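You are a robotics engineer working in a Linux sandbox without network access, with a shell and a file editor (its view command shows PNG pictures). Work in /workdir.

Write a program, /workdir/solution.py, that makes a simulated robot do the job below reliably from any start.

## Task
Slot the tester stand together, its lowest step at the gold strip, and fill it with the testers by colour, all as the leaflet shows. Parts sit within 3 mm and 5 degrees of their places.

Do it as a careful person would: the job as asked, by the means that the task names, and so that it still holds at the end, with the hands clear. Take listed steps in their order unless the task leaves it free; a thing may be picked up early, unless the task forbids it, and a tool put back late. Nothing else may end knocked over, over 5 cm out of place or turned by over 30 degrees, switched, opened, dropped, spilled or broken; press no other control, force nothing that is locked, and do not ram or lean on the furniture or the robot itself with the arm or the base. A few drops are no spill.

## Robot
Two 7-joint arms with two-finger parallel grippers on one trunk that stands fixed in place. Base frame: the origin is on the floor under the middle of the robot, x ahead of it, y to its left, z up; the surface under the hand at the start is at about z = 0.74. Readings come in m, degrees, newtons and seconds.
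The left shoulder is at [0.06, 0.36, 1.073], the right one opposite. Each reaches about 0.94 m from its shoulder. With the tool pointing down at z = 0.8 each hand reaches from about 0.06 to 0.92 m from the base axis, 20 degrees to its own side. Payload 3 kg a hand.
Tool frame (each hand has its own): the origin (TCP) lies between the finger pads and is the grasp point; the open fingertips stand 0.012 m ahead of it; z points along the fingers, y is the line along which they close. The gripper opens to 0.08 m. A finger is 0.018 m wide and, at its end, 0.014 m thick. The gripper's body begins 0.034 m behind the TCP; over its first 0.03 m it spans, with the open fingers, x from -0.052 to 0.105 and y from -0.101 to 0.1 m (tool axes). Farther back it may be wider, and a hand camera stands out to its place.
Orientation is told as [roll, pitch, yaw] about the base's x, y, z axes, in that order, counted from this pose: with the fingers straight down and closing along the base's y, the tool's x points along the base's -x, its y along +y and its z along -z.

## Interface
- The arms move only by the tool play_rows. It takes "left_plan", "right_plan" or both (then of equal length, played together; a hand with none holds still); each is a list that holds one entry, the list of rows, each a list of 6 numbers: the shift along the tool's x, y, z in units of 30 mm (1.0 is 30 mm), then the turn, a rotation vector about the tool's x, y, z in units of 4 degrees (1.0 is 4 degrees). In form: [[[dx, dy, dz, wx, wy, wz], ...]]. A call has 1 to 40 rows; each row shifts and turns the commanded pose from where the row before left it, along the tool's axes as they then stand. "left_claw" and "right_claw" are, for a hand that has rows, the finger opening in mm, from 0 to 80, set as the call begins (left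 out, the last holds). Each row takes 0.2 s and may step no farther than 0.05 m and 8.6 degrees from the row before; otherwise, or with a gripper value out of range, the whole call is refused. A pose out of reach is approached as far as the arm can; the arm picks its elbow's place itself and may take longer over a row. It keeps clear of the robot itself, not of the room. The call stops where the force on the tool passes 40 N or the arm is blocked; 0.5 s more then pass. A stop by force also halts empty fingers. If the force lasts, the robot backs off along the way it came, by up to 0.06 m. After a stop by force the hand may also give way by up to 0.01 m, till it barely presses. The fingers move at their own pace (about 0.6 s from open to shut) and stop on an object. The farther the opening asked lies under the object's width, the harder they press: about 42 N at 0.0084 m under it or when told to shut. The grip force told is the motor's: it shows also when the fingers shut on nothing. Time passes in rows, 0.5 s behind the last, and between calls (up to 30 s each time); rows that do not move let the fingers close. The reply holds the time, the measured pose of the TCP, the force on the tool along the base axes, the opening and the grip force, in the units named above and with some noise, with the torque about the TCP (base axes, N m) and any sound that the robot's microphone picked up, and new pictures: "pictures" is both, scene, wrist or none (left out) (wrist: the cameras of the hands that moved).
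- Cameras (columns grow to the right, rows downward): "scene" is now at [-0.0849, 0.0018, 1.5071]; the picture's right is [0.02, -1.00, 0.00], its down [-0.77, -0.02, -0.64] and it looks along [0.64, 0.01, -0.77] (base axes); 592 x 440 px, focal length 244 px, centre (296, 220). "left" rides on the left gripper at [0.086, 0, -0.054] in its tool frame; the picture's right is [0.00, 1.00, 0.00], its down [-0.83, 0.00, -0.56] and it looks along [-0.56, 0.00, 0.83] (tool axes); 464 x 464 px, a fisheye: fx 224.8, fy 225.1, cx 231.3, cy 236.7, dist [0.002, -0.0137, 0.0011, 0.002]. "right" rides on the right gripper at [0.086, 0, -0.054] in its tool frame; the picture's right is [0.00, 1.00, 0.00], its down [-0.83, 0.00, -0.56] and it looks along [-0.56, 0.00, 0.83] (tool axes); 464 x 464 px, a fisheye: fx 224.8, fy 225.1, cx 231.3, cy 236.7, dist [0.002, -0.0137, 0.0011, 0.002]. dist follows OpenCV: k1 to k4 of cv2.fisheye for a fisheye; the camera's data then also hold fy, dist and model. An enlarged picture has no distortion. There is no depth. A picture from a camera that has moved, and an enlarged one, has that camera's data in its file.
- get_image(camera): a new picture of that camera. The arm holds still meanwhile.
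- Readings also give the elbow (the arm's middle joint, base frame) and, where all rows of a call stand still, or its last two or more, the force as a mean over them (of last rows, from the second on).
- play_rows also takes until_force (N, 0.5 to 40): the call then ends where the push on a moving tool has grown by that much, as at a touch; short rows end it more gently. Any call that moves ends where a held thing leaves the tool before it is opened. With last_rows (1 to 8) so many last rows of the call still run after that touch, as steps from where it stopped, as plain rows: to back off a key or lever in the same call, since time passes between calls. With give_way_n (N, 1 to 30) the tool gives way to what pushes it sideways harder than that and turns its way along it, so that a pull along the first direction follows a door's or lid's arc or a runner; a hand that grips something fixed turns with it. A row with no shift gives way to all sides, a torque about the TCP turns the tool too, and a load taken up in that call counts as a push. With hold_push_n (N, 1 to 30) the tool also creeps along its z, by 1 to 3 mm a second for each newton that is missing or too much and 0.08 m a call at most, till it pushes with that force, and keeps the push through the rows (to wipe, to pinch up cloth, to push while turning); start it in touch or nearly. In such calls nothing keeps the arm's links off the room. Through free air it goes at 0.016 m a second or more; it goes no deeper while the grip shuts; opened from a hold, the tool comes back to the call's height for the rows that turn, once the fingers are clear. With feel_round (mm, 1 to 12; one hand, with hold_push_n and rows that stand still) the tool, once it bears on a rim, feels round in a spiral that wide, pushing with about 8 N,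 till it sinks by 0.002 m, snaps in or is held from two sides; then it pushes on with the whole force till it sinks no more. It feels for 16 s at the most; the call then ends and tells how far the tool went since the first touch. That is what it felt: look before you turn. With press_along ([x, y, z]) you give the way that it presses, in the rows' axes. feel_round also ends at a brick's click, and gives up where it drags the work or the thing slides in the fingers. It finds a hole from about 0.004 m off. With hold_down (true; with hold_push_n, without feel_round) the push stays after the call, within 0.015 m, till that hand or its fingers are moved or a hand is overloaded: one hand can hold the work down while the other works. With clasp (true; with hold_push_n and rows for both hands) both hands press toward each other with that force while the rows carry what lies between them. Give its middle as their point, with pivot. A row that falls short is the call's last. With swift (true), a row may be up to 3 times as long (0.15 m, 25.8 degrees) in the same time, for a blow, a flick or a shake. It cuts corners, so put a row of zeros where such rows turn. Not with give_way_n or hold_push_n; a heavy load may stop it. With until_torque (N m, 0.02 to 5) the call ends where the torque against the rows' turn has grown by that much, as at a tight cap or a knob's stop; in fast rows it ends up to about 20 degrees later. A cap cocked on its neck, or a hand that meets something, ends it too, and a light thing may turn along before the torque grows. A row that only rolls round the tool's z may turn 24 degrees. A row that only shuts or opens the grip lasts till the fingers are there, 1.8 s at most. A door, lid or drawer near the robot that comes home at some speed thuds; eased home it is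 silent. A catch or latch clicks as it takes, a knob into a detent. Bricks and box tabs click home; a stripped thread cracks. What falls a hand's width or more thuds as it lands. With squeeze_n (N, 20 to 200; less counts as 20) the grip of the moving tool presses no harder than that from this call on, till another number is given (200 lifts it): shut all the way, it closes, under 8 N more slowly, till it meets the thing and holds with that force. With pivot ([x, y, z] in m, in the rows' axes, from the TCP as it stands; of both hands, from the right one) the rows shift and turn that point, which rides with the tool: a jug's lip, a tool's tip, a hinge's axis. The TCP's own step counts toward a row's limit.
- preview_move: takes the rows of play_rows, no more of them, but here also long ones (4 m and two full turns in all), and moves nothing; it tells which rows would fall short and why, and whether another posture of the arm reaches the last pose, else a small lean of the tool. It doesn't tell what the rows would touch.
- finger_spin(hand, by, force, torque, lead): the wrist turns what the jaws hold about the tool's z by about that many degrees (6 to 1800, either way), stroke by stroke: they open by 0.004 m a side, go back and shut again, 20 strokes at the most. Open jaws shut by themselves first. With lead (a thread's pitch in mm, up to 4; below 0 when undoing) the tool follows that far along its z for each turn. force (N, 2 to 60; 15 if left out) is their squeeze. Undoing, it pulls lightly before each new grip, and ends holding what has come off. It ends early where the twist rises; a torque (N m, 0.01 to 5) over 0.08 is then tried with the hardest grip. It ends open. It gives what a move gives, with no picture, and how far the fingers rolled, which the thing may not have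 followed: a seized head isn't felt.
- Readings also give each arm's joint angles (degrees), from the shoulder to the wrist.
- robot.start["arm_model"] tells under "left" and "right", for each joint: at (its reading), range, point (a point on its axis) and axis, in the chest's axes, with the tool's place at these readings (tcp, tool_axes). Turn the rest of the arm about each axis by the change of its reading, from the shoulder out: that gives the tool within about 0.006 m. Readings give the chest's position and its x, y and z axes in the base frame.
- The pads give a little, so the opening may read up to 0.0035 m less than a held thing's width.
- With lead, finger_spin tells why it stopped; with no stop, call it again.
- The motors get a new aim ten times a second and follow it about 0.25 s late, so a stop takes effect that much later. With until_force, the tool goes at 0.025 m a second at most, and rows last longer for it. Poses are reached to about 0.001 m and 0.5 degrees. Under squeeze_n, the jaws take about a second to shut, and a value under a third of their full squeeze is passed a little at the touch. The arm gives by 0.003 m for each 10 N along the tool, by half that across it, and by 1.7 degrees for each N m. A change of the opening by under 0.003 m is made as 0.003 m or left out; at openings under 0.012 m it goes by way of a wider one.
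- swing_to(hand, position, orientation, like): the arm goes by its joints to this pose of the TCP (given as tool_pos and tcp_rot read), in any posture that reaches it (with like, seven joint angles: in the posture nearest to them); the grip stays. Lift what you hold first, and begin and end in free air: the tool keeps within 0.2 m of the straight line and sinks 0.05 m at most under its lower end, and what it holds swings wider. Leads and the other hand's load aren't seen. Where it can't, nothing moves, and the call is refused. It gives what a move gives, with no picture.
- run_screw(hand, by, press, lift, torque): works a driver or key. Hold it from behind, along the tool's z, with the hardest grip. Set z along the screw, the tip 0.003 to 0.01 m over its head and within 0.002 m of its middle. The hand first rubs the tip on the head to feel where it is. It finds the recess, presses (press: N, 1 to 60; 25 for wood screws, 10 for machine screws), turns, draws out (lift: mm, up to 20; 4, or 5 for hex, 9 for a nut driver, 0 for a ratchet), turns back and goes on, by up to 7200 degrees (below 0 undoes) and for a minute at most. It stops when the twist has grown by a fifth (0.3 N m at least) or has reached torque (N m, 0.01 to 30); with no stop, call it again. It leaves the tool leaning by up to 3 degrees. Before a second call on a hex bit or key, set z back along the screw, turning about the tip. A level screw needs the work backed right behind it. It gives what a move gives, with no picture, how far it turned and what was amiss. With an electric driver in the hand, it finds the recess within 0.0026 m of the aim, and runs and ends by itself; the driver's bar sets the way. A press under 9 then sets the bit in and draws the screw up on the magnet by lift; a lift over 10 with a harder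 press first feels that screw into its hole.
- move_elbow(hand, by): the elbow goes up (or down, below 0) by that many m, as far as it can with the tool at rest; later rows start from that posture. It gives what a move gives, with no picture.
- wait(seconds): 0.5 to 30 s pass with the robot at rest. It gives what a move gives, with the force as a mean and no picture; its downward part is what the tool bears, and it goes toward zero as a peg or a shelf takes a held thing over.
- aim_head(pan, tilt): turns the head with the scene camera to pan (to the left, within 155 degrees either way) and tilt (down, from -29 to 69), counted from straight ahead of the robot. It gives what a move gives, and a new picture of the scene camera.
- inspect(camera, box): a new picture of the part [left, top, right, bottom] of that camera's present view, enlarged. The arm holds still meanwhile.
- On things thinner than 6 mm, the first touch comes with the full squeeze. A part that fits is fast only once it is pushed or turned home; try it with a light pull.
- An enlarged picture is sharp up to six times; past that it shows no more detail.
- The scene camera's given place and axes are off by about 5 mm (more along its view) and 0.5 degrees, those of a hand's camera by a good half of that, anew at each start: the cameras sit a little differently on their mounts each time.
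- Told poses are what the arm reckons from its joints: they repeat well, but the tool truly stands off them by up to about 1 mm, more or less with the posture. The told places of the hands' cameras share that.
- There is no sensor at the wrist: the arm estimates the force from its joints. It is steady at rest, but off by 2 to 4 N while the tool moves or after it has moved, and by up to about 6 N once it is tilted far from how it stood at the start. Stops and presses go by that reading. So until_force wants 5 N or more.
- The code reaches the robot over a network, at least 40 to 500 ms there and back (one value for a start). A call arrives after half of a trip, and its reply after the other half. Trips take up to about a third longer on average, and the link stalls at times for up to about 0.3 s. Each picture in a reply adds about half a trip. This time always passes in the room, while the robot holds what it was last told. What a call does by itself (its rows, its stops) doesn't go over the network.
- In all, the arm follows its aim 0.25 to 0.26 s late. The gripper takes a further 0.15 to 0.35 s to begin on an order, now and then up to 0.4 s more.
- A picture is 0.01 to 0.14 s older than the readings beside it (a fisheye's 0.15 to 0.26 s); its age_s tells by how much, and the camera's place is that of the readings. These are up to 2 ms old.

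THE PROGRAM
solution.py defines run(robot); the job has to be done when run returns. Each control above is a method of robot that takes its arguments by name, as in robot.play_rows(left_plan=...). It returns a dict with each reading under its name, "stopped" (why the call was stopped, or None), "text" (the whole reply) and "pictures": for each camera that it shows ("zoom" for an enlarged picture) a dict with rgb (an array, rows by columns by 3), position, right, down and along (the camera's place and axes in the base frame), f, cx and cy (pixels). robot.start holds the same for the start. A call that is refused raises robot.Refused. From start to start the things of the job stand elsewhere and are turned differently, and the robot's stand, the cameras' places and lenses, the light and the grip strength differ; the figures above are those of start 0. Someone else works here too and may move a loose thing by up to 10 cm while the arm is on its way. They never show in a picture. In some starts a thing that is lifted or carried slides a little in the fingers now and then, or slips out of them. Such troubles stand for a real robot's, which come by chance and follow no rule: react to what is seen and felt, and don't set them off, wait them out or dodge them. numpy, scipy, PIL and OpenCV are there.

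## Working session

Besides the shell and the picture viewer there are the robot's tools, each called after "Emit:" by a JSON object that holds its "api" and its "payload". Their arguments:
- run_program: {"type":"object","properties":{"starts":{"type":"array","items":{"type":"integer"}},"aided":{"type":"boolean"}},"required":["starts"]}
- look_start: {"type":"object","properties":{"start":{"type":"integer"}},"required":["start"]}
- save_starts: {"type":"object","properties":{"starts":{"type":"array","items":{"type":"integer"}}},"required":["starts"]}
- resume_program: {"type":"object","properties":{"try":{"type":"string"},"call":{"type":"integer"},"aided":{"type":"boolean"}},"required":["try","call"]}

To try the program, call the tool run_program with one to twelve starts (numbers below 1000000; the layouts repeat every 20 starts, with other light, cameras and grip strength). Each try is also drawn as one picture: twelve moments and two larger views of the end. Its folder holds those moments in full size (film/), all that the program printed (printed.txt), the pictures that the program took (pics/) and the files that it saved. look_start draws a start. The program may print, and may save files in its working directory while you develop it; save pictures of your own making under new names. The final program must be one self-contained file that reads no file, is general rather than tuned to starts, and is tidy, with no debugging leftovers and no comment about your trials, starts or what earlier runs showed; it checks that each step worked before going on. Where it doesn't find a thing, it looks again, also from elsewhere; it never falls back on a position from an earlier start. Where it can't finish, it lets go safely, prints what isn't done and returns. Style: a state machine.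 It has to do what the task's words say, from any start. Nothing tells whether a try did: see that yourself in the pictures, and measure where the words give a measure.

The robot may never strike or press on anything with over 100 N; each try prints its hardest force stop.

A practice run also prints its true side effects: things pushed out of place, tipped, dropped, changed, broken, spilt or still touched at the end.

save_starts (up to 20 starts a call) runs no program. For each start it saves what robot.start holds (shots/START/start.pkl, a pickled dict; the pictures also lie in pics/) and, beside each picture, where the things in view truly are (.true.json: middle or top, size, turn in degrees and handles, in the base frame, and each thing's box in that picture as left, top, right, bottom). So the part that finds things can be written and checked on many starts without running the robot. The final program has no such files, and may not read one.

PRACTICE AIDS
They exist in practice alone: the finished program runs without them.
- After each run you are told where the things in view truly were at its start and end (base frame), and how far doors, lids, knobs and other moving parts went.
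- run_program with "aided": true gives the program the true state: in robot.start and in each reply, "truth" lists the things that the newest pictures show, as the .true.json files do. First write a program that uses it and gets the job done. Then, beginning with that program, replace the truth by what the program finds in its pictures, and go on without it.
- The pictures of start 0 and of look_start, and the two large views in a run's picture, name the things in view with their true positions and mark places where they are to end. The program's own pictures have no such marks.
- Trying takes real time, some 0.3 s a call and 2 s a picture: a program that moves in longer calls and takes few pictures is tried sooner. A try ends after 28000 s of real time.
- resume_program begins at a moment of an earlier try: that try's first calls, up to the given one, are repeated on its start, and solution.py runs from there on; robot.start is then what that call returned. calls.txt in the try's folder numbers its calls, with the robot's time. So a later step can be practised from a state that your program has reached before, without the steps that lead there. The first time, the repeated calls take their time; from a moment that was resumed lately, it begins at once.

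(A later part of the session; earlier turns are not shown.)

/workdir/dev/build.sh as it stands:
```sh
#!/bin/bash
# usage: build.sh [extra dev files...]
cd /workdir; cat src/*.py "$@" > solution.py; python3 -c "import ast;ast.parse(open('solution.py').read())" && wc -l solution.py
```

```bash
cd /workdir && cat src/20_vision.py src/25_finding.py
```

```text
# ---------------------------------------------------------------------------------------------------
# Pictures
# ---------------------------------------------------------------------------------------------------

TABLE_RGB = np.array([116, 140, 165], np.float32) / 255
# Hue, saturation and brightness of each material, once a picture is balanced on the table's blue.
COLOURS = {
    "table": (210, 0.30, 0.60), "shade": (212, 0.30, 0.38), "wood": (39, 0.40, 0.68), "walnut": (23, 0.37, 0.32),
    "rack": (31, 0.48, 0.42), "sign": (110, 0.18, 0.20), "white": (60, 0.04, 0.80), "grey": (60, 0.04, 0.50),
    "yellow": (45, 0.69, 0.72), "green": (112, 0.32, 0.58), "pink": (340, 0.29, 0.72), "purple": (264, 0.44, 0.52),
    "teal": (178, 0.55, 0.52), "black": (220, 0.06, 0.21), "brown": (17, 0.52, 0.33), "red": (2, 0.63, 0.50),
    "orange": (28, 0.70, 0.72), "blue": (228, 0.55, 0.48),
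}


def sample(image, pixels):
    """The image's values at an array of pixels with three axes; 0 outside."""
    pixels = np.clip(pixels, -1e4, 1e4).astype(np.float32)
    return cv2.remap(image, pixels[..., 0], pixels[..., 1], cv2.INTER_LINEAR)


class View:
    """A picture, with the pose of its camera and the solids of the hand that carries it."""

    def __init__(self, picture, correction=np.eye(4), hand=()):
        self.rgb = np.asarray(picture["rgb"], np.float32) / 255
        axes = np.array([picture["right"], picture["down"], picture["along"]], float).T
        self.told = frame(np.array(picture["position"]) * 1000, Rotation.from_matrix(axes).as_matrix())
        self.pose = self.told @ correction
        self.focal = np.array([picture["f"], picture.get("fy", picture["f"])], float)
        self.centre = np.array([picture["cx"], picture["cy"]], float)
        self.distortion = picture["dist"] if picture.get("model") == "fisheye" else None
        self.size = np.array(self.rgb.shape[1::-1])
        self.hand = list(hand)

    @property
    def eye(self):
        return self.pose[:3, 3]

    def project(self, points):
        """Pixels of points that are given in the camera's axes."""
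        if self.distortion is None:
            return self.centre + self.focal * points[..., :2] / np.maximum(points[..., 2:], 1e-3)
        radius = np.maximum(np.hypot(points[..., 0], points[..., 1]), 1e-9)
        angle = np.minimum(np.arctan2(radius, points[..., 2]), 1.5)
        bent = angle * (1 + sum(k * angle ** (2 * i + 2) for i, k in enumerate(self.distortion)))
        return self.centre + self.focal * points[..., :2] * (bent / radius)[..., None]

    def pixels(self, points):
        return self.project(apply(inverse(self.pose), points))

    def contains(self, pixels, margin=3):
        inside = ((pixels > margin) & (pixels < self.size - 1 - margin)).all(-1)
        if self.distortion is not None:
            inside &= np.linalg.norm(pixels - self.centre, axis=-1) < self.size[0] / 2 + 14 - margin
        return inside

    def shows(self, points, blockers):
        """Which of the points are in sight."""
        seen = sample(self.free, self.pixels(points)[None])[0] > 0.99
        for solid in blockers:
            seen &= ~solid.hides(self.eye, points + unit(self.eye - points), grow=-0.2)
        return seen

    def share(self, materials):
        return sum(self.materials[name] for name in materials) * self.free

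    @cached_property
    def free(self):
        """1 where the picture shows the room, 0 where it shows the hand or nothing."""
        mask = self.contains(grid(*map(np.arange, self.size)), 0).reshape(self.size).T.astype(np.uint8).copy()
        for solid in self.hand:
            points = solid.skin(8)
            for piece in np.array_split(points[np.argsort(self.pixels(points)[:, 0])], 1 + len(points) // 150):
                cv2.fillConvexPoly(mask, cv2.convexHull(self.pixels(piece).round().astype(np.int32)), 0)
        return cv2.erode(mask, np.ones((7, 7), np.uint8)).astype(np.float32)

    @cached_property
    def gradient(self):
        """The change of each colour along x and y, as a share of the brightness round about."""
        smooth, level = (cv2.GaussianBlur(self.rgb, (0, 0), blur) for blur in (0.8, 6))
        return [cv2.Sobel(smooth, cv2.CV_32F, dx, 1 - dx, scale=1 / 8) / (level + 0.12) for dx in (1, 0)]

    @cached_property
    def balanced(self):
        """The picture scaled so that the table has its own blue."""
        pixels = self.pixels(grid(np.arange(300, 800, 8), np.arange(-550, 550, 8), [TABLE_Z]))[None]
        seen = sample(self.rgb, pixels)[sample(self.free, pixels) > 0.99]
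        blueness = (seen[:, 2] - seen[:, 0]) / (seen.sum(1) + 0.1)
        if len(seen) < 30:
            return self.rgb
        table = seen[blueness > np.percentile(blueness, 90) - 0.045]
        return cv2.GaussianBlur(self.rgb, (0, 0), 0.6) * TABLE_RGB / np.median(table, 0)

    @cached_property
    def materials(self):
        """For each material, how likely each pixel shows it."""
        hue, saturation, brightness = cv2.split(cv2.cvtColor(self.balanced.astype(np.float32), cv2.COLOR_RGB2HSV))
        hue, brightness = np.radians(hue), np.log(brightness + 0.04)
        likely = {}
        for name, (h, s, v) in COLOURS.items():
            off_hue = 2 * saturation * s * (1 - np.cos(hue - np.float32(np.radians(h)))) / 0.055 ** 2
            off_saturation = ((saturation - s) / (0.05 + 0.1 * s)) ** 2
            off_brightness = ((brightness - np.float32(np.log(v + 0.04))) / 0.24) ** 2
            likely[name] = (1 + (off_hue + off_saturation + off_brightness) / 8) ** -5
        total = sum(likely.values()) + 0.002
        return {name: (value / total).astype(np.float32) for name, value in likely.items()}


# ---------------------------------------------------------------------------------------------------
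# Measuring things, by their edges
# ---------------------------------------------------------------------------------------------------

@dataclass
class Fit:
    pose: np.ndarray
    quality: float  # the share of the expected edges that the pictures show
    count: int      # how many edge samples were expected
    shown: float = 1.0  # their share of those that would show if nothing hid them

    def beats(self, other):
        """Whether this fit is clearly the better one."""
        return self.quality > other.quality + 0.1 and self.quality * self.count > 1.15 * other.quality * other.count


def edge_profiles(view, pixels, normals, reach):
    """The strength (0 to 1) of edges found across each expected edge, and their exact offsets."""
    offsets = np.arange(-reach - 1, reach + 2)
    line = pixels[:, None] + offsets[:, None] * normals[:, None]
    tangents = normals[:, ::-1] * (1, -1)
    gx, gy = (sum(sample(part, line + along * tangents[:, None]) for along in (-1.5, 0, 1.5)) / 3
              for part in view.gradient)
    across, along = (np.linalg.norm(gx * way[:, :1, None] + gy * way[:, 1:, None], axis=-1)
                     for way in (normals, tangents))
    before, here, after = across[:, :-2], across[:, 1:-1], across[:, 2:]
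    clean = np.maximum(here - 1.5 * along[:, 1:-1], 0) ** 2
    strength = clean / (clean + 0.025 ** 2) * (here > before) * (here >= after) * view.contains(line[:, 1:-1])
    return strength, offsets[1:-1] + 0.5 * (after - before) / np.maximum(2 * here - before - after, 1e-9)


def gather_edges(shape, views, placing, guess, spread, blockers):
    """For the shape's edges in sight: how they move with each unknown, and the edges found near them."""
    found = []
    for view in views:
        to_camera = placing(guess, view)
        points, tangents = shape.edges(inverse(to_camera)[:3, 3])
        pixels = view.project(apply(to_camera, points))
        ways = view.project(apply(to_camera, points + 0.1 * tangents)) - pixels
        lengths = np.linalg.norm(ways, axis=1) * np.linalg.norm(apply(to_camera, points), axis=1)
        seen = view.contains(pixels) & (lengths > 0.02 * view.focal[0])  # an edge seen end-on tells nothing
        in_room = apply(view.pose @ to_camera, points)
        for solid in list(blockers) + view.hand:
            seen &= ~solid.hides(view.eye, in_room + 1.0 * unit(view.eye - in_room), grow=-0.2)
        if seen.any():
            points, pixels, normals = points[seen], pixels[seen], unit(ways[seen, ::-1] * (1, -1))
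            nudged = [view.project(apply(placing(guess + 0.01 * step, view), points)) for step in np.eye(len(guess))]
            slopes = [((there - pixels) * normals).sum(1) * 100 for there in nudged]
            found.append((view, pixels, normals, np.array(slopes).T))
    if not found:
        return None
    slopes = np.concatenate([item[3] for item in found])
    reach = int(np.clip(2.2 * np.percentile(np.linalg.norm(slopes * spread, axis=1), 85), 5, 60))
    profiles = [edge_profiles(view, pixels, normals, reach) for view, pixels, normals, _ in found]
    return slopes, np.concatenate([p[0] for p in profiles]), np.concatenate([p[1] for p in profiles])


def best_jump(slopes, strength, spread, guess, prior):
    """The change of the unknowns that lays most expected edges on found ones, by narrowing random trials."""
    random = np.random.default_rng(0)
    chosen = random.permutation(len(slopes))[:450]
    slopes, strength, reach = slopes[chosen], strength[chosen].astype(np.float32), strength.shape[1] // 2
    width = max(1.0, 0.2 * np.median(np.linalg.norm(slopes * spread, axis=1)))
    seeds, scatter = np.zeros((1, len(spread))), spread
    for _ in range(5):
        trials = seeds[random.integers(len(seeds), size=2500)] + random.normal(size=(2500, len(spread))) * scatter
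        trials = np.concatenate([seeds, trials])
        padded = np.pad(strength, ((0, 0), (int(3 * width) + 2,) * 2))
        near = np.max([np.roll(padded, k, 1) * np.exp(-0.5 * (k / width) ** 2)
                       for k in range(-int(2.5 * width), int(2.5 * width) + 1)], 0)
        columns = np.clip((trials @ slopes.T + reach + int(3 * width) + 2.5).astype(int), 0, near.shape[1] - 1)
        scores = near[np.arange(len(slopes)), columns].mean(1) - 0.002 * (((guess + trials) / prior) ** 2).sum(1)
        seeds = trials[np.argsort(-scores)[:25]]
        scatter, width = scatter * 0.45, max(0.9, width * 0.7)
    return seeds[0]


def fit_edges(shape, views, placing, prior, blockers=(), jumps=2):
    """Fit unknowns, expected near 0 within prior, where placing(unknowns, view) puts the shape in a camera."""
    prior = np.maximum(np.array(prior, float), 1e-4)
    guess = np.zeros(len(prior))
    for share in [1, 0.4, 0.4][:jumps] + [0, 0]:
        edges = gather_edges(shape, views, placing, guess, prior * share, blockers)
        if edges is None or len(edges[0]) < 12:
            return guess, 0.0, 0
        slopes, strength, offsets = edges
        change = best_jump(slopes, strength, prior * share, guess, prior) if share else np.zeros(len(prior))
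        for width in (1.5, 1.0, 0.8, 0.7, 0.7):
            misses = offsets - (slopes @ change)[:, None]
            match = strength * np.exp(-0.5 * (misses / width) ** 2)
            weights, misses = match.max(1), misses[np.arange(len(match)), match.argmax(1)]
            weighted = slopes.T * weights * min(1, 400 / len(weights))  # samples along an edge err alike
            change += np.linalg.solve(weighted @ slopes + np.diag(prior ** -2.0),
                                      weighted @ misses - (guess + change) / prior ** 2)
        guess, matched = guess + change, (np.abs(misses) < 1.0) & (weights > 0.15)
    telling = slopes[:, :2] ** 2 + 1e-9  # a shape that is off along one way still matches the edges that run that way
    return guess, float(min(matched.mean(), 0.2 + (matched @ telling / telling.sum(0)).min())), len(matched)


def fit_pose(shape, views, pose, prior, blockers=(), pivot=np.eye(4), jumps=2):
    """Measure a thing expected at pose; prior tells how far it may be off along and about the pivot's axes."""
    def placed(change):
        return pose @ pivot @ nudge(change) @ inverse(pivot)

    change, quality, count = fit_edges(shape, views, lambda change, view: inverse(view.pose) @ placed(change),
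                                       prior, blockers, jumps)
    unhidden = max(len(shape.edges(apply(inverse(placed(change)), view.eye))[0]) for view in views)
    return Fit(placed(change), quality, count, count / max(unhidden, 1))


def fit_camera(shots, plinth, camera_prior, play, blockers):
    """Correct a camera by its shots of the plinth, each a list of views from one place; the plinth may be off by play.

    Sets the views right, and gives the camera's correction and the plinth's fit.
    """
    def placing(change, view):
        return inverse(view.told @ nudge(change[:6])) @ plinth @ nudge(change[6:])

    def misses(change):
        return np.r_[np.ravel([apply(placing(change, shot[0]), corners) - there for shot, there in zip(shots, seen)]),
                     change / prior]

    prior = np.array([*camera_prior, play, play, 0.5, 1e-3, 1e-3, play / 4])
    corners, views = slab(-135, 135, -112, 112, 0, 200), sum(shots, [])
    fits = [fit_pose(PLINTH, shot, plinth, (10, 10, 5, 0.4, 0.4, 1.5), blockers, jumps=3) for shot in shots]
    seen = [apply(inverse(shot[0].pose) @ fit.pose, corners) for shot, fit in zip(shots, fits)]
    rough = least_squares(misses, np.zeros(12), x_scale=prior).x
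    fine, quality, count = fit_edges(PLINTH, views, lambda change, view: placing(rough + change, view),
                                     prior, blockers, jumps=0)
    change = rough + fine
    for view in views:
        view.pose = view.told @ nudge(change[:6])
    return nudge(change[:6]), Fit(plinth @ nudge(change[6:] * (1, 1, 0, 0, 0, 1)), quality, count)

# ---------------------------------------------------------------------------------------------------
# Finding things, by colour first
# ---------------------------------------------------------------------------------------------------

CELL = 4.0


@dataclass
class Looks:
    """How a thing shows on the table: patches of (materials, weight, points) that count for or against it."""
    shape: Shape
    rest: np.ndarray  # the shape's pose over its spot on the table
    yaws: range
    patches: list
    least_quality: float = 0.0  # of the edges' fit

    def __post_init__(self):
        self.patches = [(names.split(), weight, np.array(points, float)) for names, weight, points in self.patches]

    def matches(self, view, area, count):
        """The spots within the area, a convex outline, where the patches suit a picture best."""
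        rim = int(max(np.hypot(*points[:, :2].T).max() for _, _, points in self.patches) / CELL) + 2
        xs, ys = (np.arange(low - rim * CELL, high + rim * CELL, CELL) for low, high in zip(area.min(0), area.max(0)))
        rows, columns = len(xs) - 2 * rim, len(ys) - 2 * rim
        scores = np.zeros((len(self.yaws), rows, columns), np.float32)
        for materials, weight, points in self.patches:
            for z in np.unique(points[:, 2]):
                pixels = view.pixels(grid(xs, ys, [TABLE_Z + z])).reshape(len(xs), len(ys), 2)
                layer = sample(view.share(materials), pixels) * np.float32(weight / len(points))
                for score, yaw in zip(scores, self.yaws):
                    for i, j in (apply(turn(z=yaw), points[points[:, 2] == z])[:, :2] / CELL).round().astype(int) + rim:
                        score += layer[i:i + rows, j:j + columns]
        outline = ((area - area.min(0))[:, ::-1] / CELL).astype(np.int32)
        inside = cv2.fillConvexPoly(np.zeros_like(scores[0]), outline, 1)
        best, best_yaw = scores.max(0) * inside, scores.argmax(0)
        for _ in range(count):
            i, j = np.unravel_index(best.argmax(), best.shape)
            if best[i, j] > 0.2:
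                yield shift(xs[i + rim], ys[j + rim], TABLE_Z) @ turn(z=self.yaws[best_yaw[i, j]])
            cv2.circle(best, (int(j), int(i)), int(30 / CELL), -1, -1)

    def score(self, views, spot, blockers):
        """How well the patches suit all the pictures, leaving out what is hidden."""
        total = 0.0
        for materials, weight, points in self.patches:
            points = apply(spot, points)
            shares = [sample(view.share(materials), view.pixels(points)[None])[0] for view in views]
            shares = np.concatenate([share[view.shows(points, blockers)] for share, view in zip(shares, views)])
            total += weight * shares.sum() / max(len(shares), 0.5 * len(points))
        return total

    def find(self, views, blockers, area):
        """All likely places, the best first, as (merit, pose); none of them overlaps a blocker."""
        count = 10 if isinstance(self.shape, Turned) else 3
        spots, found = [spot for view in views for spot in self.matches(view, area, count)], []
        scored = sorted(((self.score(views, spot, blockers), spot) for spot in spots), key=lambda item: -item[0])
        for score, spot in scored:
            known = any(distance(spot @ self.rest, pose) < 20 for _, pose in found)
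            if score > 0.25 and not known and not self.shape.overlaps(spot @ self.rest, blockers):
                prior = (5, 5, 0, 0, 0, 2.5 * (len(self.yaws) > 1))
                fit = fit_pose(self.shape, views, spot @ self.rest, prior, blockers, pivot=inverse(self.rest))
                if fit.quality > self.least_quality:
                    found.append((score * fit.quality * min(1, 0.4 + fit.shown), fit.pose))
        return sorted(found, key=lambda item: -item[0])


def border(x, y, z):
    points = slab(-x, x, -y, y, z)
    return points[(np.abs(points[:, :2]) > (x - 1, y - 1)).any(1)]


def rings(radius, heights, count=6):
    return [(*point, z) for z in heights for point in circle(radius, count)]


def shelf_looks(shape, level=0):
    """A shelf that lies so high over the table."""
    rails = np.r_[slab(-120, 120, -22, -22, 12, 16), slab(-120, 120, 22, 22, 12, 16), slab(-100, 100, 0, 0, 12)]
    patches = [("wood yellow", 1, rails + (0, 0, level)), ("wood yellow", -0.7, border(134, 36, 12 + level))]
    return Looks(shape, shift(z=level), range(-90, 90, 4), patches)


def tester_looks(shape, materials):
    if shape is POT:
        inside, around = rings(13, (20, 40)) + rings(5, (40,)), rings(34, (20, 40), 10)
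    else:
        inside, around = rings(7, (8, 48)) + rings(2, (76, 83)), rings(27, (8, 48, 83), 8)
    return Looks(shape, np.eye(4), range(1), [(materials, 1.2, inside), (materials, -1, around)], 0.44)


def lying_looks(shape, materials):
    """A tester on its side, its top toward +x. A label may hide the colour of its lower half."""
    radius, half = shape.radius, shape.height / 2
    if shape is POT:
        top, body = grid([10, 14, 18], [-10, 0, 10], [radius]), grid([-16, -8], [-10, 0, 10], [radius])
    else:
        top, body = grid([31, 35, 39], [-2, 2], [radius]), grid([-39, 3], [-7, 0, 7], [radius])
    around = np.r_[grid([-half, 0, half], [-radius - 14, radius + 14], [radius]),
                   grid([-half - 14, half + 14], [0], [radius])]
    patches = [(materials, 0.6, top), (materials + " white" * (shape is POT), 0.6, body), (materials, -1, around)]
    return Looks(shape, shift(-half, 0, radius) @ turn(y=90), range(0, 360, 8), patches, 0.48)


def board_looks(shape, materials):
    """A board that has fallen on the table, the rack or the plinth: on its lower edge, or flat on either face."""
    rim = shape.samples[np.abs(shape.samples[:, 3, 1]) > 0.9][::7]
    outline, outward = rim[:, 0] * (1, 0, 1), rim[:, 2]
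    top = outline[outward[:, 2] > 0.9]
    upright = [(1.2, top), (-0.35, top + (0, 10, 0)), (-0.35, top - (0, 10, 0))]
    flat = [(1, outline - 6 * outward), (-0.8, outline + 8 * outward)]
    for level in (0, 20, 26):
        for roll, patches, step in ((0, upright, 2), (90, flat, 4), (-90, flat, 4)):
            rest = shift(z=level - apply(turn(x=roll), shape.skin)[:, 2].min()) @ turn(x=roll)
            yield Looks(shape, rest, range(0, 360, step),
                        [(materials, weight, apply(rest, points).round(1)) for weight, points in patches])


def loaded_rack():
    shape = Shape().add(RACK, np.eye(4))
    for part, slot in RACK_SLOTS:
        shape.add(part, slot)
    return shape


PLINTH_LOOKS = Looks(PLINTH, shift(z=26), range(-180, 180, 5), [
    ("walnut brown", 0.7, slab(-125, 125, -85, 102, 26, 30)), ("walnut brown", -0.6, border(150, 127, 26)),
    ("yellow wood orange", 0.4, slab(-80, 80, -105, -105, 26))])
RACK_LOOKS = Looks(loaded_rack(), shift(z=20), range(-180, 180, 5), [
    ("sign black", 0.6, grid(range(-115, 116, 23), [-75], [35, 60, 108])),
    ("rack wood walnut", 0.5, slab(-125, 125, -50, 85, 20, 30)), ("table shade", -0.5, border(127, 87, 20)),
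    ("sign black", -0.6, grid([-140, 140], [-75], [35, 60, 108]))])
LEAFLET_LOOKS = Looks(LEAFLET, np.eye(4), range(-30, 31, 5), [
    ("white grey", 0.6, apply(LEAFLET_FACE, np.r_[grid([0], range(-200, 201, 25), [8]),
                                                  grid([0], [-205, 205], [30, 60, 90])])),
    ("white grey", -0.6, slab(-14, -14, -200, 200, 0)), ("table shade", 0.2, grid([-10, 10, 30], [-235, 235], [0])),
    ("table shade", -1, apply(LEAFLET_FACE, grid([0], range(-200, 201, 40), [30, 90]))),
    ("walnut brown wood rack sign", 0.5, apply(LEAFLET_FACE, grid([0], range(-180, -39, 20), [45, 60, 75])))])


def fit_toppled(shape, views, slot, blockers):
    """The best fits of a board that has come down on the rack by its slot, and has fallen over to either side."""
    foot = shift(z=shape.skin[:, 2].min())
    starts = [raised(slot @ foot, 16) @ turn(x=roll) @ inverse(foot) for roll in range(-90, 91, 9)]
    rough = [fit_pose(shape, views, start, (8, 8, 6, 4, 2, 2), blockers, foot, jumps=3) for start in starts]
    return [fit_pose(shape, views, fit.pose, (3, 3, 3, 2, 2, 2), blockers)
            for fit in sorted(rough, key=lambda fit: -fit.quality)[:4]]


def shelf_kind(views, pose):
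    """The shelf whose pockets suit the pictures best."""
    def quality(pockets, radius):
        rims = Shape()
        for x in pockets:
            rims.rim(circle(radius, 32, (x, 0)), 12)
        return fit_pose(rims, views, pose, (1, 1, 0, 0, 0, 0), jumps=0).quality

    return POT_SHELF if quality(POT_POCKETS, 21) > quality(BOTTLE_POCKETS, 14.85) else BOTTLE_SHELF


def table_outline(view):
    """The convex outline of the table's top; seen at two levels, so that its side faces are left out."""
    xs, ys = np.arange(100, 1100, CELL), np.arange(-850, 850, CELL)
    levels = [grid(xs, ys, [z]).reshape(len(xs), len(ys), 3) for z in (TABLE_Z, TABLE_Z - 30)]
    outlines = []
    for points in levels:
        blue = sample(view.share(["table", "shade"]), view.pixels(points)) > 0.6
        wide = cv2.morphologyEx(blue.astype(np.uint8), cv2.MORPH_OPEN, np.ones((9, 9), np.uint8))
        outlines.append(cv2.convexHull(points[wide > 0][:, :2].astype(np.float32)))
    return overlap(*outlines)


def overlap(outline, other):
    """The outline of what two convex outlines have in common."""
    corners = cv2.intersectConvexConvex(np.float32(outline), np.float32(other))[1]
    return np.float32(outline) if corners is None else corners[:, 0]
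```

```bash
cd /workdir && cat dev/log.py dev/sum.sh dev/lg.sh dev/resume.sh; cat tmp/st.py tmp/ed.py; cat dev/drop.py dev/knock.py
```

```text
# ===================== DEV LOGGING (not part of the final program) =====================
import time as _time, pickle as _pickle, traceback as _tb
_log=open('log.txt','w'); _J=[None]; _n=[0]; _fits=[]; _calls=[0]
np.set_printoptions(precision=1,suppress=True,linewidth=200)
def L(*a):
    t=_J[0].link.reply['time_s'] if _J[0] else 0
    print('%5.1f #%d'%(t,_calls[0]),*a,file=_log,flush=True)
def _six(p): return np.r_[p[:3,3],yaw_of(p)]
_NAMES={id(v):k for k,v in list(globals().items()) if isinstance(v,Shape)}
_fit_pose=fit_pose
def fit_pose(shape,views,pose,prior,blockers=(),pivot=np.eye(4),jumps=2):
    f=_fit_pose(shape,views,pose,prior,blockers,pivot,jumps)
    if hasattr(views[0],'tag'):
      L('      fit',_NAMES.get(id(shape),'group%d'%len(shape.solids)),'pr',prior[0],'d',change_of(inverse(pose@pivot)@f.pose@pivot),'q %.2f'%f.quality,f.count,'%.1f'%f.shown)
      for v in views:
        if not hasattr(v,'ov'): v.ov=cv2.resize((v.rgb[...,::-1]*255).astype(np.uint8),None,fx=2,fy=2,interpolation=cv2.INTER_CUBIC)
        P,_=shape.edges(apply(inverse(f.pose),v.eye)); P=apply(f.pose,P); ok=np.ones(len(P),bool)
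        for s in list(blockers)+v.hand: ok&=~s.hides(v.eye,P+unit(v.eye-P),-0.2)
        for u in (v.pixels(P[ok])+0.5)*2-0.5:
            if 0<=u[0]<v.ov.shape[1]-1 and 0<=u[1]<v.ov.shape[0]-1: v.ov[int(u[1]+.5),int(u[0]+.5)]=(0,255,0) if f.quality>0.5 else (0,0,255)
        _dirty[v.tag]=v
    return f
_dirty={}
def _flush():
    for k,v in _dirty.items(): cv2.imwrite('ov_%03d.jpg'%k,v.ov,[1,88])
    _dirty.clear()
_look=Arm.look
def look(self,*a,**k):
    v=_look(self,*a,**k); v.tag=_calls[0]; L('   LOOK',self.side,v.tag); _snap(v); return v
Arm.look=look
def _snap(v):
    J=_J[0]; W=J.world
    st={'things':[(t.name,None if t.local is None else t.pose,getattr(t.parent,'name',getattr(t.parent,'side',None))) for t in W.things],
        'corr':{a.side:a.camera_correction for a in J.arms},'scene':J.scene_correction,'tools':{a.side:(a.pose,a.gap,a.joints) for a in J.arms},
        'truth':J.link.reply.get('truth')}
    _pickle.dump(st,open('st_%03d.pkl'%_calls[0],'wb'))
_call=Link.call
def call(self,control,**a):
    _flush(); _calls[0]+=1
    try: r=_call(self,control,**a)
    except Exception as e: L('   REFUSED',control,e); raise
    side=a.get('hand') or ('left' if 'left_plan' in a else 'right')
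    if control not in('aim_head','wait'):
        opt={k:v for k,v in a.items() if k in('until_force','hold_push_n','feel_round','left_claw','right_claw')}
        extra=[l for l in r['text'].split('\n') if not l.startswith(('time_s','left_','right_','chest','head pan','stopped in')) and l.strip() and 'joints allow' not in l]
        L('   ',control[:5],side[0],len(a.get(side+'_plan',[[]])[0]),opt or '',np.array(r[side+'_tool_pos'])*1000,np.array(r[side+'_tcp_rot']),'F',np.array(r[side+'_contact_force']),'gap %.1f'%(r[side+'_finger_gap']*1000),('STOP '+r['stopped'].split('; the commanded')[0].split('): ')[-1][:90]) if r['stopped'] else '',' | '.join(extra)[:200])
    return r
Link.call=call
_close=Link.close_up
def close_up(self,camera,*a):
    _calls[0]+=1; v=_close(self,camera,*a)
    if len(a)>2: v.tag=_calls[0]; L('   SIDE',camera,v.tag,'f %.0f'%v.focal[0])
    return v
Link.close_up=close_up
_find=World.find
def find(self,thing,views,near=None,**k):
    r=_find(self,thing,views,near,**k)
    if thing.looks is not None: L('   find',thing.name,r,_six(thing.pose) if r else '','LYING' if r and thing.is_lying else '','near' if near is not None else '')
    return r
World.find=find
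_fb=World.find_dropped
def find_dropped(self,b,*a):
    r=_fb(self,b,*a); L('   DROPPED',b.name,r,change_of(b.pose) if r else ''); return r
World.find_dropped=find_dropped
_slide=Job.slide_in
def slide_in(self,plan,goal):
    home=goal@inverse(plan.thing.local); _miss[0]=-1
    r=_slide(self,plan,goal); L('   SLIDE',plan.thing.name,plan.arm.side[0],r<=HOME_WITHIN,'end-home',plan.arm.pose[:3,3]-home[:3,3],'miss %.1f'%_miss[0],'fails',plan.thing.failures); return r
_miss=[0]; _tmiss=Thing.height_over
def miss(self,a,b): _miss[0]=_tmiss(self,a,b); return _miss[0]
Thing.height_over=miss
_seated=World.measure_seated
def measure_seated(self,thing,views,seat):
    r=_seated(self,thing,views,seat); L('   SEATED',thing.name,'q %.2f'%r.quality,'h %.1f'%_tmiss(thing,r.pose,seat)); return r
World.measure_seated=measure_seated
_hold=World.measure_hold
def measure_hold(self,thing,view,*a):
    g=thing.grasped; r=_hold(self,thing,view,*a)
    if thing.local is not None and thing.grasped is not g: L('   SLID',thing.name,change_of(thing.grasped@inverse(g)))
    if not r: L('   HOLD False',thing.name)
    return r
World.measure_hold=measure_hold
Job.slide_in=slide_in
def _pname(p): return getattr(p,'name',getattr(p,'side',None))
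def _save(J):
    st={'things':{t.name:(t.local,_pname(t.parent),t.failures) for t in J.world.things},'corr':[a.camera_correction for a in J.arms],
        'aim':[a.aim for a in J.arms],'scene':J.scene_correction,'table':J.world.table,'workplace':J.workplace,'calls':_calls[0],
        'lost':{t.name:(t.lost_at,next((i for i,g in enumerate(t.grips) if g is t.grip),None)) for t in J.world.things},
        'start':{k:J.link.robot.start[k] for k in('arm_model','chest position','chest axes')}}
    _pickle.dump(st,open('job_%03d.pkl'%_calls[0],'wb'))
def _restore(robot,st):
    robot.start.update(st['start']); robot.start['pictures']=robot.aim_head(pan=0,tilt=50)['pictures']; st['table']=st['table'].reshape(-1,2); J=Job(robot); P={_pname(x):x for x in J.world.things+J.arms}; P[None]=None
    for n,(l,p,f) in st['things'].items(): P[n].local,P[n].parent,P[n].grasped,P[n].grip=l,P[p],l,(P[n].grips or [None])[0]
    for n,(l,g) in st.get('lost',{}).items(): P[n].lost_at,P[n].grip=l,None if g is None else P[n].grips[g]
    for a,c,m in zip(J.arms,st['corr'],st['aim']): a.camera_correction,a.aim=c,m
    J.scene_correction,J.world.table,J.workplace=st['scene'],st['table'],st['workplace']; _calls[0]=st['calls']
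    J.survey=J.choose; J.surveyed=True
    return J
def _wrap(name):
    f=getattr(Job,name)
    def g(self,*a,**k):
        p=self.plan; t=_time.process_time()
        L('STATE',name,*((p.thing.name,p.arm.side,'turn',p.turn,'grip',[i for i,x in enumerate(p.thing.grips) if x is p.grip],'seating',p.seating) if p and name in('take','put') else [getattr(x,'name','') for x in a[:1]]))
        if name=='choose': _save(self)
        r=f(self,*a,**k); _flush()
        if name=='survey': L('workplace',None if self.workplace is None else _six(self.workplace))
        return r
    setattr(Job,name,g)
_fc=fit_camera
def fit_camera(*a):
    c,f=_fc(*a); L('   camera',change_of(c),_six(f.pose),'q %.2f'%f.quality); return c,f
for _s in ('recover','set_aside','look_for','report','survey','choose','take','put','check','hand_over','finish','failed','search','draw_plinth','review','relocate','lost','lay_down'):
    if hasattr(Job,_s): _wrap(_s)
def run(robot):
    _J[0]=_restore(robot,_pickle.loads(RESUME)) if 'RESUME' in globals() else Job(robot)
    if 'dev_setup' in globals(): dev_setup(_J[0])
    try: _J[0].run()
    except BaseException: L(_tb.format_exc()); raise
    finally: _flush()
#!/bin/bash
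# summary of the logs of run NNN
for d in /workdir/runs/$1_*; do echo "== $(basename $d) $(tail -1 $d/log.txt | cut -c1-12)"; grep -E "${2:-SLIDE.* False |SLID |SEATED.*(q 0.[0-4]|h ([4-9]|[0-9][0-9]))|HOLD|STOP the force on the tool passed|left the|STATE (failed|recover|search|draw|set_aside)|REFUSED|Traceback|Error|False *near$|DROPPED|heard|sound|thud}" $d/log.txt | cut -c1-${3:-170} | head -${4:-25}; done
#!/bin/bash
# lg.sh RUN START FROM TO [width]: the log between two calls
awk -v a=$3 -v b=$4 '{n=substr($2,2)+0} n>=a && n<=b' /workdir/runs/$1_start$2/log.txt | sed 's/stops so far: [0-9]*, the hardest at [0-9]* N//; s/  */ /g' | cut -c1-${5:-150}
#!/bin/bash
# usage: resume.sh runs/NNN_startS CALL [extra dev files]  -> builds a solution.py that goes on from that 'choose'
cd /workdir; python3 -c "import sys;print('RESUME=%r'%open('$1/job_%03d.pkl'%$2,'rb').read())" > tmp/resume_state.py; shift; shift; dev/build.sh dev/log.py tmp/resume_state.py "$@"
# load a Job from a job_###.pkl (offline)
exec(open('/workdir/dev/dbg.py').read())
np.set_printoptions(precision=1,suppress=True,linewidth=200)
class R:
    class Refused(Exception): pass
def set_arm(a,pose,gap=None):
    j=a.chain.solve([pose])[0][0]; ang=Rotation.from_matrix((pose@inverse(DOWN))[:3,:3]).as_euler('xyz',degrees=True)
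    a.link.reply=dict(a.link.reply,**{a.side+'_tool_pos':pose[:3,3]/1000,a.side+'_tcp_rot':ang,a.side+'_joint angles':j}); a.aim=pose
    if gap is not None: a.link.reply[a.side+'_finger_gap']=gap/1000
def job_of(d,n):
    st=pickle.load(open(f'/workdir/runs/{d}/job_{n:03d}.pkl','rb')); s=int(d.split('start')[1])%20
    r=R(); r.start=pickle.load(open(f'/workdir/shots/{s}/start.pkl','rb')); r.start.update(st['start']); J=Job(r)
    nm=lambda p:getattr(p,'name',getattr(p,'side',None)); P={nm(x):x for x in J.world.things+J.arms}; P[None]=None
    for k,(l,p,f) in st['things'].items(): P[k].local,P[k].parent,P[k].grasped,P[k].grip=l,P[p],l,(P[k].grips or [None])[0]
    for a,c,m in zip(J.arms,st['corr'],st['aim']): a.camera_correction=c; set_arm(a,m)
    J.scene_correction,J.world.table,J.workplace=st['scene'],st['table'].reshape(-1,2),st['workplace']
    return J,P
def sub(f,a,b):
    f='/workdir/'+f; s=open(f).read(); assert s.count(a)>=1,(f,a); open(f,'w').write(s.replace(a,b))
def between(f,a,b,new):
    f='/workdir/'+f; s=open(f).read(); i=s.index(a); j=s.index(b,i) if b else len(s); open(f,'w').write(s[:i]+new+s[j:])
H,S,V,F,K,A,W,P,J=['src/'+n+'.py' for n in('00_head','10_shapes','20_vision','25_finding','30_kinematics','40_arms','50_world','60_planning','70_job')]
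D='dev/log.py'

# DEV: let a board go while it is lifted
def dev_setup(J):
    seed=int(abs(J.left.pose[0,3]*100+J.right.pose[1,3]*1000+J.head_eye[0]*1e4))
    rng=np.random.default_rng(seed); W=J.world
    target=W.brace
    height=float(rng.choice([35,60,100])); off=rng.normal(size=2)*15; take=J.take; done=[]
    def dropping():
        nxt=take()
        if J.plan.thing is target and target.parent is J.plan.arm and not done:
            done.append(1); arm=J.plan.arm; L('DROP',target.name,height); print('DROP',target.name,height)
            arm.glide(shift(*off,height)@arm.aim@turn(x=rng.normal()*6,z=rng.normal()*10))
            try: arm.glide(raised(arm.aim,120),opening=arm.gap+4)
            except Stopped: pass
            arm.aim=arm.pose; arm.set_fingers(0)
            raise Stopped('dev')
        return nxt
    J.take=dropping
def dev_setup(J):
    W=J.world; T={t.name:t for t in W.things}; a=J.right
    a.set_fingers(0)
    for name,way,h in (('pink spray',(0,1),82),):
        base=W.plinth.pose@frame(T[name].local[:3,3]); way=np.array([*way,0.])
        lean=20 if way[1] else 0
        p=lambda d,z: base@tool_pose(way*d+(0,0,h+8+z),90 if way[1] else 180,lean)
        J.travel(a,p(-26,60)); a.glide(p(-26,60),p(-26,0),step=20); a.glide(p(12 if way[1] else 22,0),until_force=15); a.glide(raised(a.aim,70))
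```

```bash
cd /workdir && dev/build.sh dev/log.py && dev/lg.sh 050 340 370 470 170 | grep -v "      fit\| fit " | head -120; ls runs/050_start340 | grep job | tail -8; ls runs/050_start340 | grep -v "job_\|st_\|ov_"
```

```text
2253 solution.py
784.7 #370 play_ r 3 [ 409.3 -39.7 1010.1] [ 0. -20. 60.1] F [1. 1. 0.8] gap 0.0 
784.7 #370 STATE look_for 
788.5 #371 swing r 0 [ 360.2 -600. 1129.8] [ -0.2 -28.2 71.8] F [0.4 2. 1.1] gap 0.0 
789.9 #374 find blue dropper False 
798.3 #375 swing r 0 [ 422.9 -488.1 1005.5] [ -0.1 10.1 -19.5] F [-1.1 0.2 -0.8] gap 0.0 
799.6 #376 play_ r 2 [ 423. -488.1 1005.5] [ 0. 10.1 -19.5] F [-1. 0.3 -0.9] gap 0.0 
799.6 #376 LOOK right 376
799.6 #376 find blue dropper False 
804.7 #377 swing r 0 [ 360. -599.7 1130.2] [ -0.3 -27.9 72.1] F [ 0.3 -0.9 1.4] gap 0.0 
808.9 #378 swing l 0 [ 422.9 488.1 1005.5] [ 0.1 9.8 19.6] F [ 0.2 -1.1 1.7] gap 26.7 
810.2 #379 play_ l 2 [ 422.9 488.1 1005.6] [ 0.1 9.8 19.5] F [ 0.4 -1. 1.5] gap 26.7 
810.2 #379 LOOK left 379
810.2 #379 find blue dropper False 
815.0 #380 swing l 0 [ 360.2 600. 1129.7] [ -0.1 -27.9 -71.8] F [ 1.9 -1.7 0.6] gap 26.7 
819.1 #381 swing r 0 [ 663.8 -526.3 1005.8] [ 0.1 10.1 -15.6] F [-1.2 -0.9 3.7] gap 0.0 
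820.4 #382 play_ r 2 [ 663.7 -526.4 1005.7] [ 0.2 10.1 -15.5] F [-1.3 -1.1 3.6] gap 0.0 
820.4 #382 LOOK right 382
820.4 #382 find blue dropper False 
824.9 #383 swing r 0 [ 360.1 -600.4 1129.9] [ 0.1 -28. 71.8] F [0.4 0.1 0.1] gap 0.0 
829.0 #384 swing l 0 [ 663.5 526.5 1005.8] [-0.1 10.2 15.4] F [ 0.3 -1. 1.6] gap 26.7 
830.3 #385 play_ l 2 [ 663.4 526.6 1005.8] [-0.2 10.2 15.4] F [ 0.2 -1. 1.6] gap 26.7 
830.3 #385 LOOK left 385
830.3 #385 find blue dropper False 
834.8 #386 swing l 0 [ 360.2 600.1 1130.2] [ 0.1 -28.3 -72.2] F [ 0.9 -0.7 0.1] gap 26.7 
838.9 #387 swing r 0 [ 421.4 -158.1 1005.4] [ 0. 10.1 29.2] F [-1.2 -1.9 2. ] gap 0.0 
840.3 #388 play_ r 2 [ 421.5 -158.4 1005.6] [ 0.1 10.1 29.2] F [-1.1 -1.9 2. ] gap 0.0 
840.3 #388 LOOK right 388
840.3 #388 find blue dropper True [412.9 -35.2 753.8 89.3] LYING 
840.3 #388 STATE choose
840.3 #388 STATE set_aside blue dropper
840.3 #388 STATE choose
840.3 #388 STATE set_aside blue dropper
840.3 #388 STATE choose
840.3 #388 STATE set_aside blue dropper
840.3 #388 STATE choose
840.3 #388 STATE set_aside blue dropper
840.3 #388 STATE choose
840.3 #388 STATE set_aside blue dropper
840.3 #388 STATE choose
840.3 #388 STATE set_aside blue dropper
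840.3 #388 STATE choose
840.3 #388 STATE set_aside blue dropper
840.3 #388 STATE choose
840.3 #388 STATE set_aside blue dropper
840.3 #388 STATE choose
840.3 #388 STATE set_aside blue dropper
840.3 #388 STATE choose
840.3 #388 STATE set_aside blue dropper
840.3 #388 STATE choose
840.3 #388 STATE set_aside blue dropper
840.3 #388 STATE choose
840.3 #388 STATE take white pot right turn 180 grip [0] seating True
871.8 #389 swing r 0 [ 378.4 -222. 860.3] [ 0.2 -19.8 -179.9] F [ 1.1 -0.1 1.3] gap 0.0 
873.9 #390 play_ r 3 {'right_claw': 52.5} [ 378.4 -221.9 860.3] [ 0.2 -19.8 -180. ] F [ 1.1 -0.1 1.3] gap 52.9 
873.9 #390 LOOK right 390
876.1 #391 play_ r 4 [ 378.6 -222.2 807.1] [ 0.2 -19.8 -179.9] F [0.2 0.7 0.5] gap 52.9 
878.4 #392 play_ r 1 {'until_force': 10} [ 378.2 -222.4 771. ] [ 0.2 -19.8 -180. ] F [0.4 1. 1.3] gap 52.9 
880.4 #393 play_ r 1 {'right_claw': 0.0} [ 378.1 -222.4 771.1] [ 0.2 -19.8 -180. ] F [0.3 0.9 1.2] gap 39.3 
881.9 #394 play_ r 3 [ 378.1 -222.6 795.9] [ 0.2 -19.8 -180. ] F [0.1 0.7 0.9] gap 39.3 
881.9 #394 STATE put white pot right turn 180 grip [0] seating True
883.7 #395 play_ r 3 [ 378.1 -222.1 900.8] [ 0.1 -19.9 -179.9] F [-0.8 0.9 -0.7] gap 39.3 
886.8 #396 swing r 0 [518.1 -84.3 899.8] [ 0.1 -19.9 82.7] F [0.1 0.2 1.6] gap 39.3 
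888.1 #397 play_ r 2 [518.1 -84.3 900.2] [ 0.1 -19.9 82.8] F [0.3 0.6 1.9] gap 39.3 
888.1 #397 LOOK right 397
890.2 #398 play_ r 3 [516.2 -83.3 862.8] [ 0.1 -19.8 82.9] F [ 0.4 -1. 0.8] gap 39.3 
892.0 #399 play_ r 1 {'until_force': 9} [516.1 -84. 842.9] [ 0.1 -19.8 82.8] F [1.4 1. 2.1] gap 39.3 
893.3 #400 play_ r 2 [515.9 -83.9 842.9] [ 0.1 -19.8 82.8] F [1.4 0.9 2.2] gap 39.3 
893.3 #400 LOOK right 400
895.2 #401 play_ r 2 [515.9 -82.9 835. ] [ 0.2 -19.8 82.8] F [0.2 0.5 0. ] gap 39.3 
897.0 #402 play_ r 1 {'until_force': 9} [516.1 -83.1 821.1] [ 0.1 -19.8 82.8] F [ 0.8 0.5 -0.2] gap 39.3 STOP the force on the tool changed by as much as was asked 
897.0 #402 SLIDE white pot r True end-home [-0.1 -0.2 0.4] miss 0.4 fails 0
898.5 #403 play_ r 1 {'right_claw': 47.5} [516.1 -83. 821.1] [ 0.1 -19.8 82.8] F [0.7 0.6 0. ] gap 47.3 
898.5 #403 STATE check
900.4 #404 play_ r 5 [516.4 -83.6 875.9] [ 0.1 -19.8 82.8] F [ 1. 3.1 -0.1] gap 47.3 
900.4 #404 LOOK right 404
900.4 #404 SEATED white pot q 1.00 h 0.4
900.4 #404 STATE choose
900.4 #404 STATE take yellow pot right turn 90 grip [0] seating True
904.4 #405 play_ r 3 [517.3 -81.9 999.1] [ 0.2 -19.8 82.8] F [1.3 0.7 1.4] gap 47.3 
907.2 #406 swing r 0 [343.8 102.6 999.6] [ 0.1 -20. 90. ] F [0.2 0.6 1. ] gap 47.3 
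909.5 #407 play_ r 6 {'right_claw': 52.5} [343.7 102.5 860.2] [ 0. -20. 90.1] F [-0.6 1.3 1.1] gap 52.4 
909.5 #407 LOOK right 407
911.5 #408 play_ r 4 [342.8 102.2 807.3] [ 0. -20. 90.1] F [-1.3 0.2 1.6] gap 52.4 
913.9 #409 play_ r 1 {'until_force': 10} [343.1 101.8 771.2] [ 0. -20. 90.1] F [1. 0.2 2.5] gap 52.4 
915.9 #410 play_ r 1 {'right_claw': 0.0} [343.2 101.8 771.3] [ 0. -20. 90.] F [1.2 0.2 2.5] gap 39.1 
917.4 #411 play_ r 3 [342.8 101.5 796.1] [ 0.1 -20. 90. ] F [-2.3 1.6 -0.6] gap 39.1 
917.4 #411 STATE put yellow pot right turn 90 grip [0] seating True
920.7 #412 play_ r 6 [ 342.9 103.2 1050.2] [ 0. -20. 90.1] F [-0.8 -1.3 1.2] gap 39.1 
923.7 #413 swing r 0 [ 580.1 -91.8 1000.1] [ 0.1 -20.2 95. ] F [-0.5 1.2 -1. ] gap 39.1 
925.8 #414 play_ r 2 [ 580.1 -91.7 1000.1] [ 0.1 -20.2 94.9] F [-0.4 1.4 -1. ] gap 39.1 
925.8 #414 LOOK right 414
928.5 #415 play_ r 6 [580.1 -92.8 863. ] [ 0. -20.2 95. ] F [0.1 0.3 1. ] gap 39.1 
930.2 #416 play_ r 1 {'until_force': 9} [579.5 -92.5 842.9] [ 0.1 -20.2 94.9] F [ 0.8 0.1 -0.5] gap 39.1 
931.5 #417 play_ r 2 [579.5 -92.6 842.9] [ 0.1 -20.2 94.9] F [ 0.8 0. -0.5] gap 39.1 
931.5 #417 LOOK right 417
933.4 #418 play_ r 2 [579.4 -92.5 834.8] [ -0.4 -20.1 95.2] F [0.2 1.1 1.7] gap 39.1 
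935.2 #419 play_ r 1 {'until_force': 9} [579.3 -92.7 821.5] [ -0.4 -20.1 95.1] F [-0.3 2.4 2.1] gap 39.1 STOP the force on the tool changed by as much as was asked 
935.2 #419 SLIDE yellow pot r True end-home [-0.4 -0.8 0.7] miss 0.7 fails 0
936.7 #420 play_ r 1 {'right_claw': 47.5} [579.3 -92.7 821.5] [ -0.4 -20.1 95.1] F [-0.6 2.4 2.1] gap 47.1 
936.7 #420 STATE check
938.6 #421 play_ r 5 [579.6 -92.1 876.2] [ -0.4 -20.1 95.1] F [-1.2 -0.2 2.1] gap 47.1 
938.6 #421 LOOK right 421
938.6 #421 SEATED yellow pot q 1.00 h 0.5
938.6 #421 STATE choose
938.6 #421 STATE take green pot right turn 165 grip [1] seating True
942.5 #422 swing r 0 [ 343. -375.3 860.2] [ -0.2 -27.8 164.9] F [2.1 0.4 1. ] gap 47.1 
944.4 #423 play_ r 3 {'right_claw': 52.5} [ 343.1 -375.1 860.2] [ -0.1 -27.9 164.8] F [2. 0.2 1.2] gap 52.0 
944.4 #423 LOOK right 423
946.4 #424 play_ r 4 [ 343.2 -373.8 806.8] [ -0.2 -28. 164.9] F [-0.2 1.2 1.6] gap 52.0 
948.8 #425 play_ r 1 {'until_force': 10} [ 342.8 -373.7 770.6] [ -0.1 -27.9 164.8] F [ 1.8 -0.1 2.4] gap 52.0 
950.7 #426 play_ r 1 {'right_claw': 0.0} [ 342.9 -373.7 770.7] [ -0.2 -27.8 164.9] F [ 1.8 -0.2 2.3] gap 39.1 
952.2 #427 play_ r 3 [ 343. -373.8 796.1] [ -0.1 -27.8 164.8] F [ 3.1 1.5 -0.1] gap 39.1 
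952.2 #427 STATE put green pot right turn 165 grip [1] seating True
953.7 #428 play_ r 2 [ 343.8 -373.4 874.5] [ -0.1 -27.9 164.8] F [-1.1 1.7 -1.4] gap 39.1 
956.5 #429 swing r 0 [644. -99.3 874.6] [ 0.1 -27.7 95.1] F [-0.4 2.2 1.3] gap 39.1 
957.8 #430 play_ r 2 [643.9 -99.5 874.9] [ 0.1 -27.7 95.1] F [-0.3 2. 1.5] gap 39.1 
957.8 #430 LOOK right 430
959.8 #431 play_ r 2 [643.1 -99.6 862.1] [ 0. -27.7 95.2] F [ 1.6 1.1 -0.8] gap 39.1 
961.5 #432 play_ r 1 {'until_force': 9} [643.4 -99.2 842.3] [ 0. -27.7 95.2] F [-0.1 1.4 2. ] gap 39.1 
962.8 #433 play_ r 2 [643.4 -99.8 841.8] [ 0.1 -27.7 95.1] F [-0.7 2.6 1.1] gap 39.1 
job_323.pkl
job_341.pkl
job_359.pkl
job_368.pkl
job_388.pkl
job_404.pkl
job_421.pkl
job_437.pkl
calls.txt
film
film.png
log.txt
pics
printed.txt
solution.py
```

```bash
cd /workdir && dev/lg.sh 050 340 359 370 190 | grep -v " fit " | head -40; ls runs/050_start340/pics | tail -22 | head -12
```

```text
764.0 #359 play_ r 5 [611.2 -36.5 945.5] [ -0.3 -20. 95.1] F [0.1 0.5 1. ] gap 26.8 
764.0 #359 LOOK right 359
764.0 #359 SEATED orange dropper q 0.82 h 1.4
764.0 #359 STATE choose
764.0 #359 STATE take blue dropper right turn 60 grip [0] seating True
767.1 #360 play_ r 1 [611.2 -36.5 974.7] [ -0.3 -20. 95.1] F [ 1.3 -0.4 0.1] gap 26.8 
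769.5 #361 swing r 0 [410.4 -41.4 950.1] [ 0.1 -20.1 60. ] F [2. 0.8 1.7] gap 26.8 
771.2 #362 play_ r 4 {'right_claw': 31.5} [410.4 -41.7 860.1] [ 0.1 -20. 60.1] F [ 0.1 2.5 -0.1] gap 31.8 
771.2 #362 LOOK right 362
773.2 #363 play_ r 2 [410.3 -40.3 847.4] [ 0.1 -20.1 60.1] F [-0.3 -0.6 2.8] gap 31.8 
775.6 #364 play_ r 1 {'until_force': 10} [410.5 -40.3 811. ] [ 0.1 -20. 60.1] F [-0.6 -0.7 1.6] gap 31.8 
777.1 #365 play_ r 1 {'right_claw': 0.0} [410.4 -40.2 811.1] [ 0.1 -20. 60.1] F [-0.5 -0.5 1.6] gap 17.7 
778.7 #366 play_ r 3 [410. -40.4 837. ] [ 0.1 -20.1 60. ] F [0.8 1.5 4.2] gap 9.7 
778.7 #366 STATE put blue dropper right turn 60 grip [0] seating True
780.2 #367 play_ r 5 [409.7 -39.8 899.4] [ 0.1 -19.8 60. ] F [1.7 0.1 3. ] gap 0.0 STOP the held thing left the tool 
780.2 #367 STATE recover
782.1 #368 STATE failed blue dropper
782.1 #368 STATE choose
782.1 #368 STATE search
783.2 #369 play_ l 1 [ 359.6 599.8 1129.9] [ 0. -28. -72.1] F [ 1.4 -2.4 1.1] gap 26.7 
784.7 #370 play_ r 3 [ 409.3 -39.7 1010.1] [ 0. -20. 60.1] F [1. 1. 0.8] gap 0.0 
784.7 #370 STATE look_for 
466_right.json
466_right.png
468_right.json
468_right.png
475_right.json
475_right.png
478_right.json
478_right.png
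482_right.json
482_right.png
484_scene.json
484_scene.png
```

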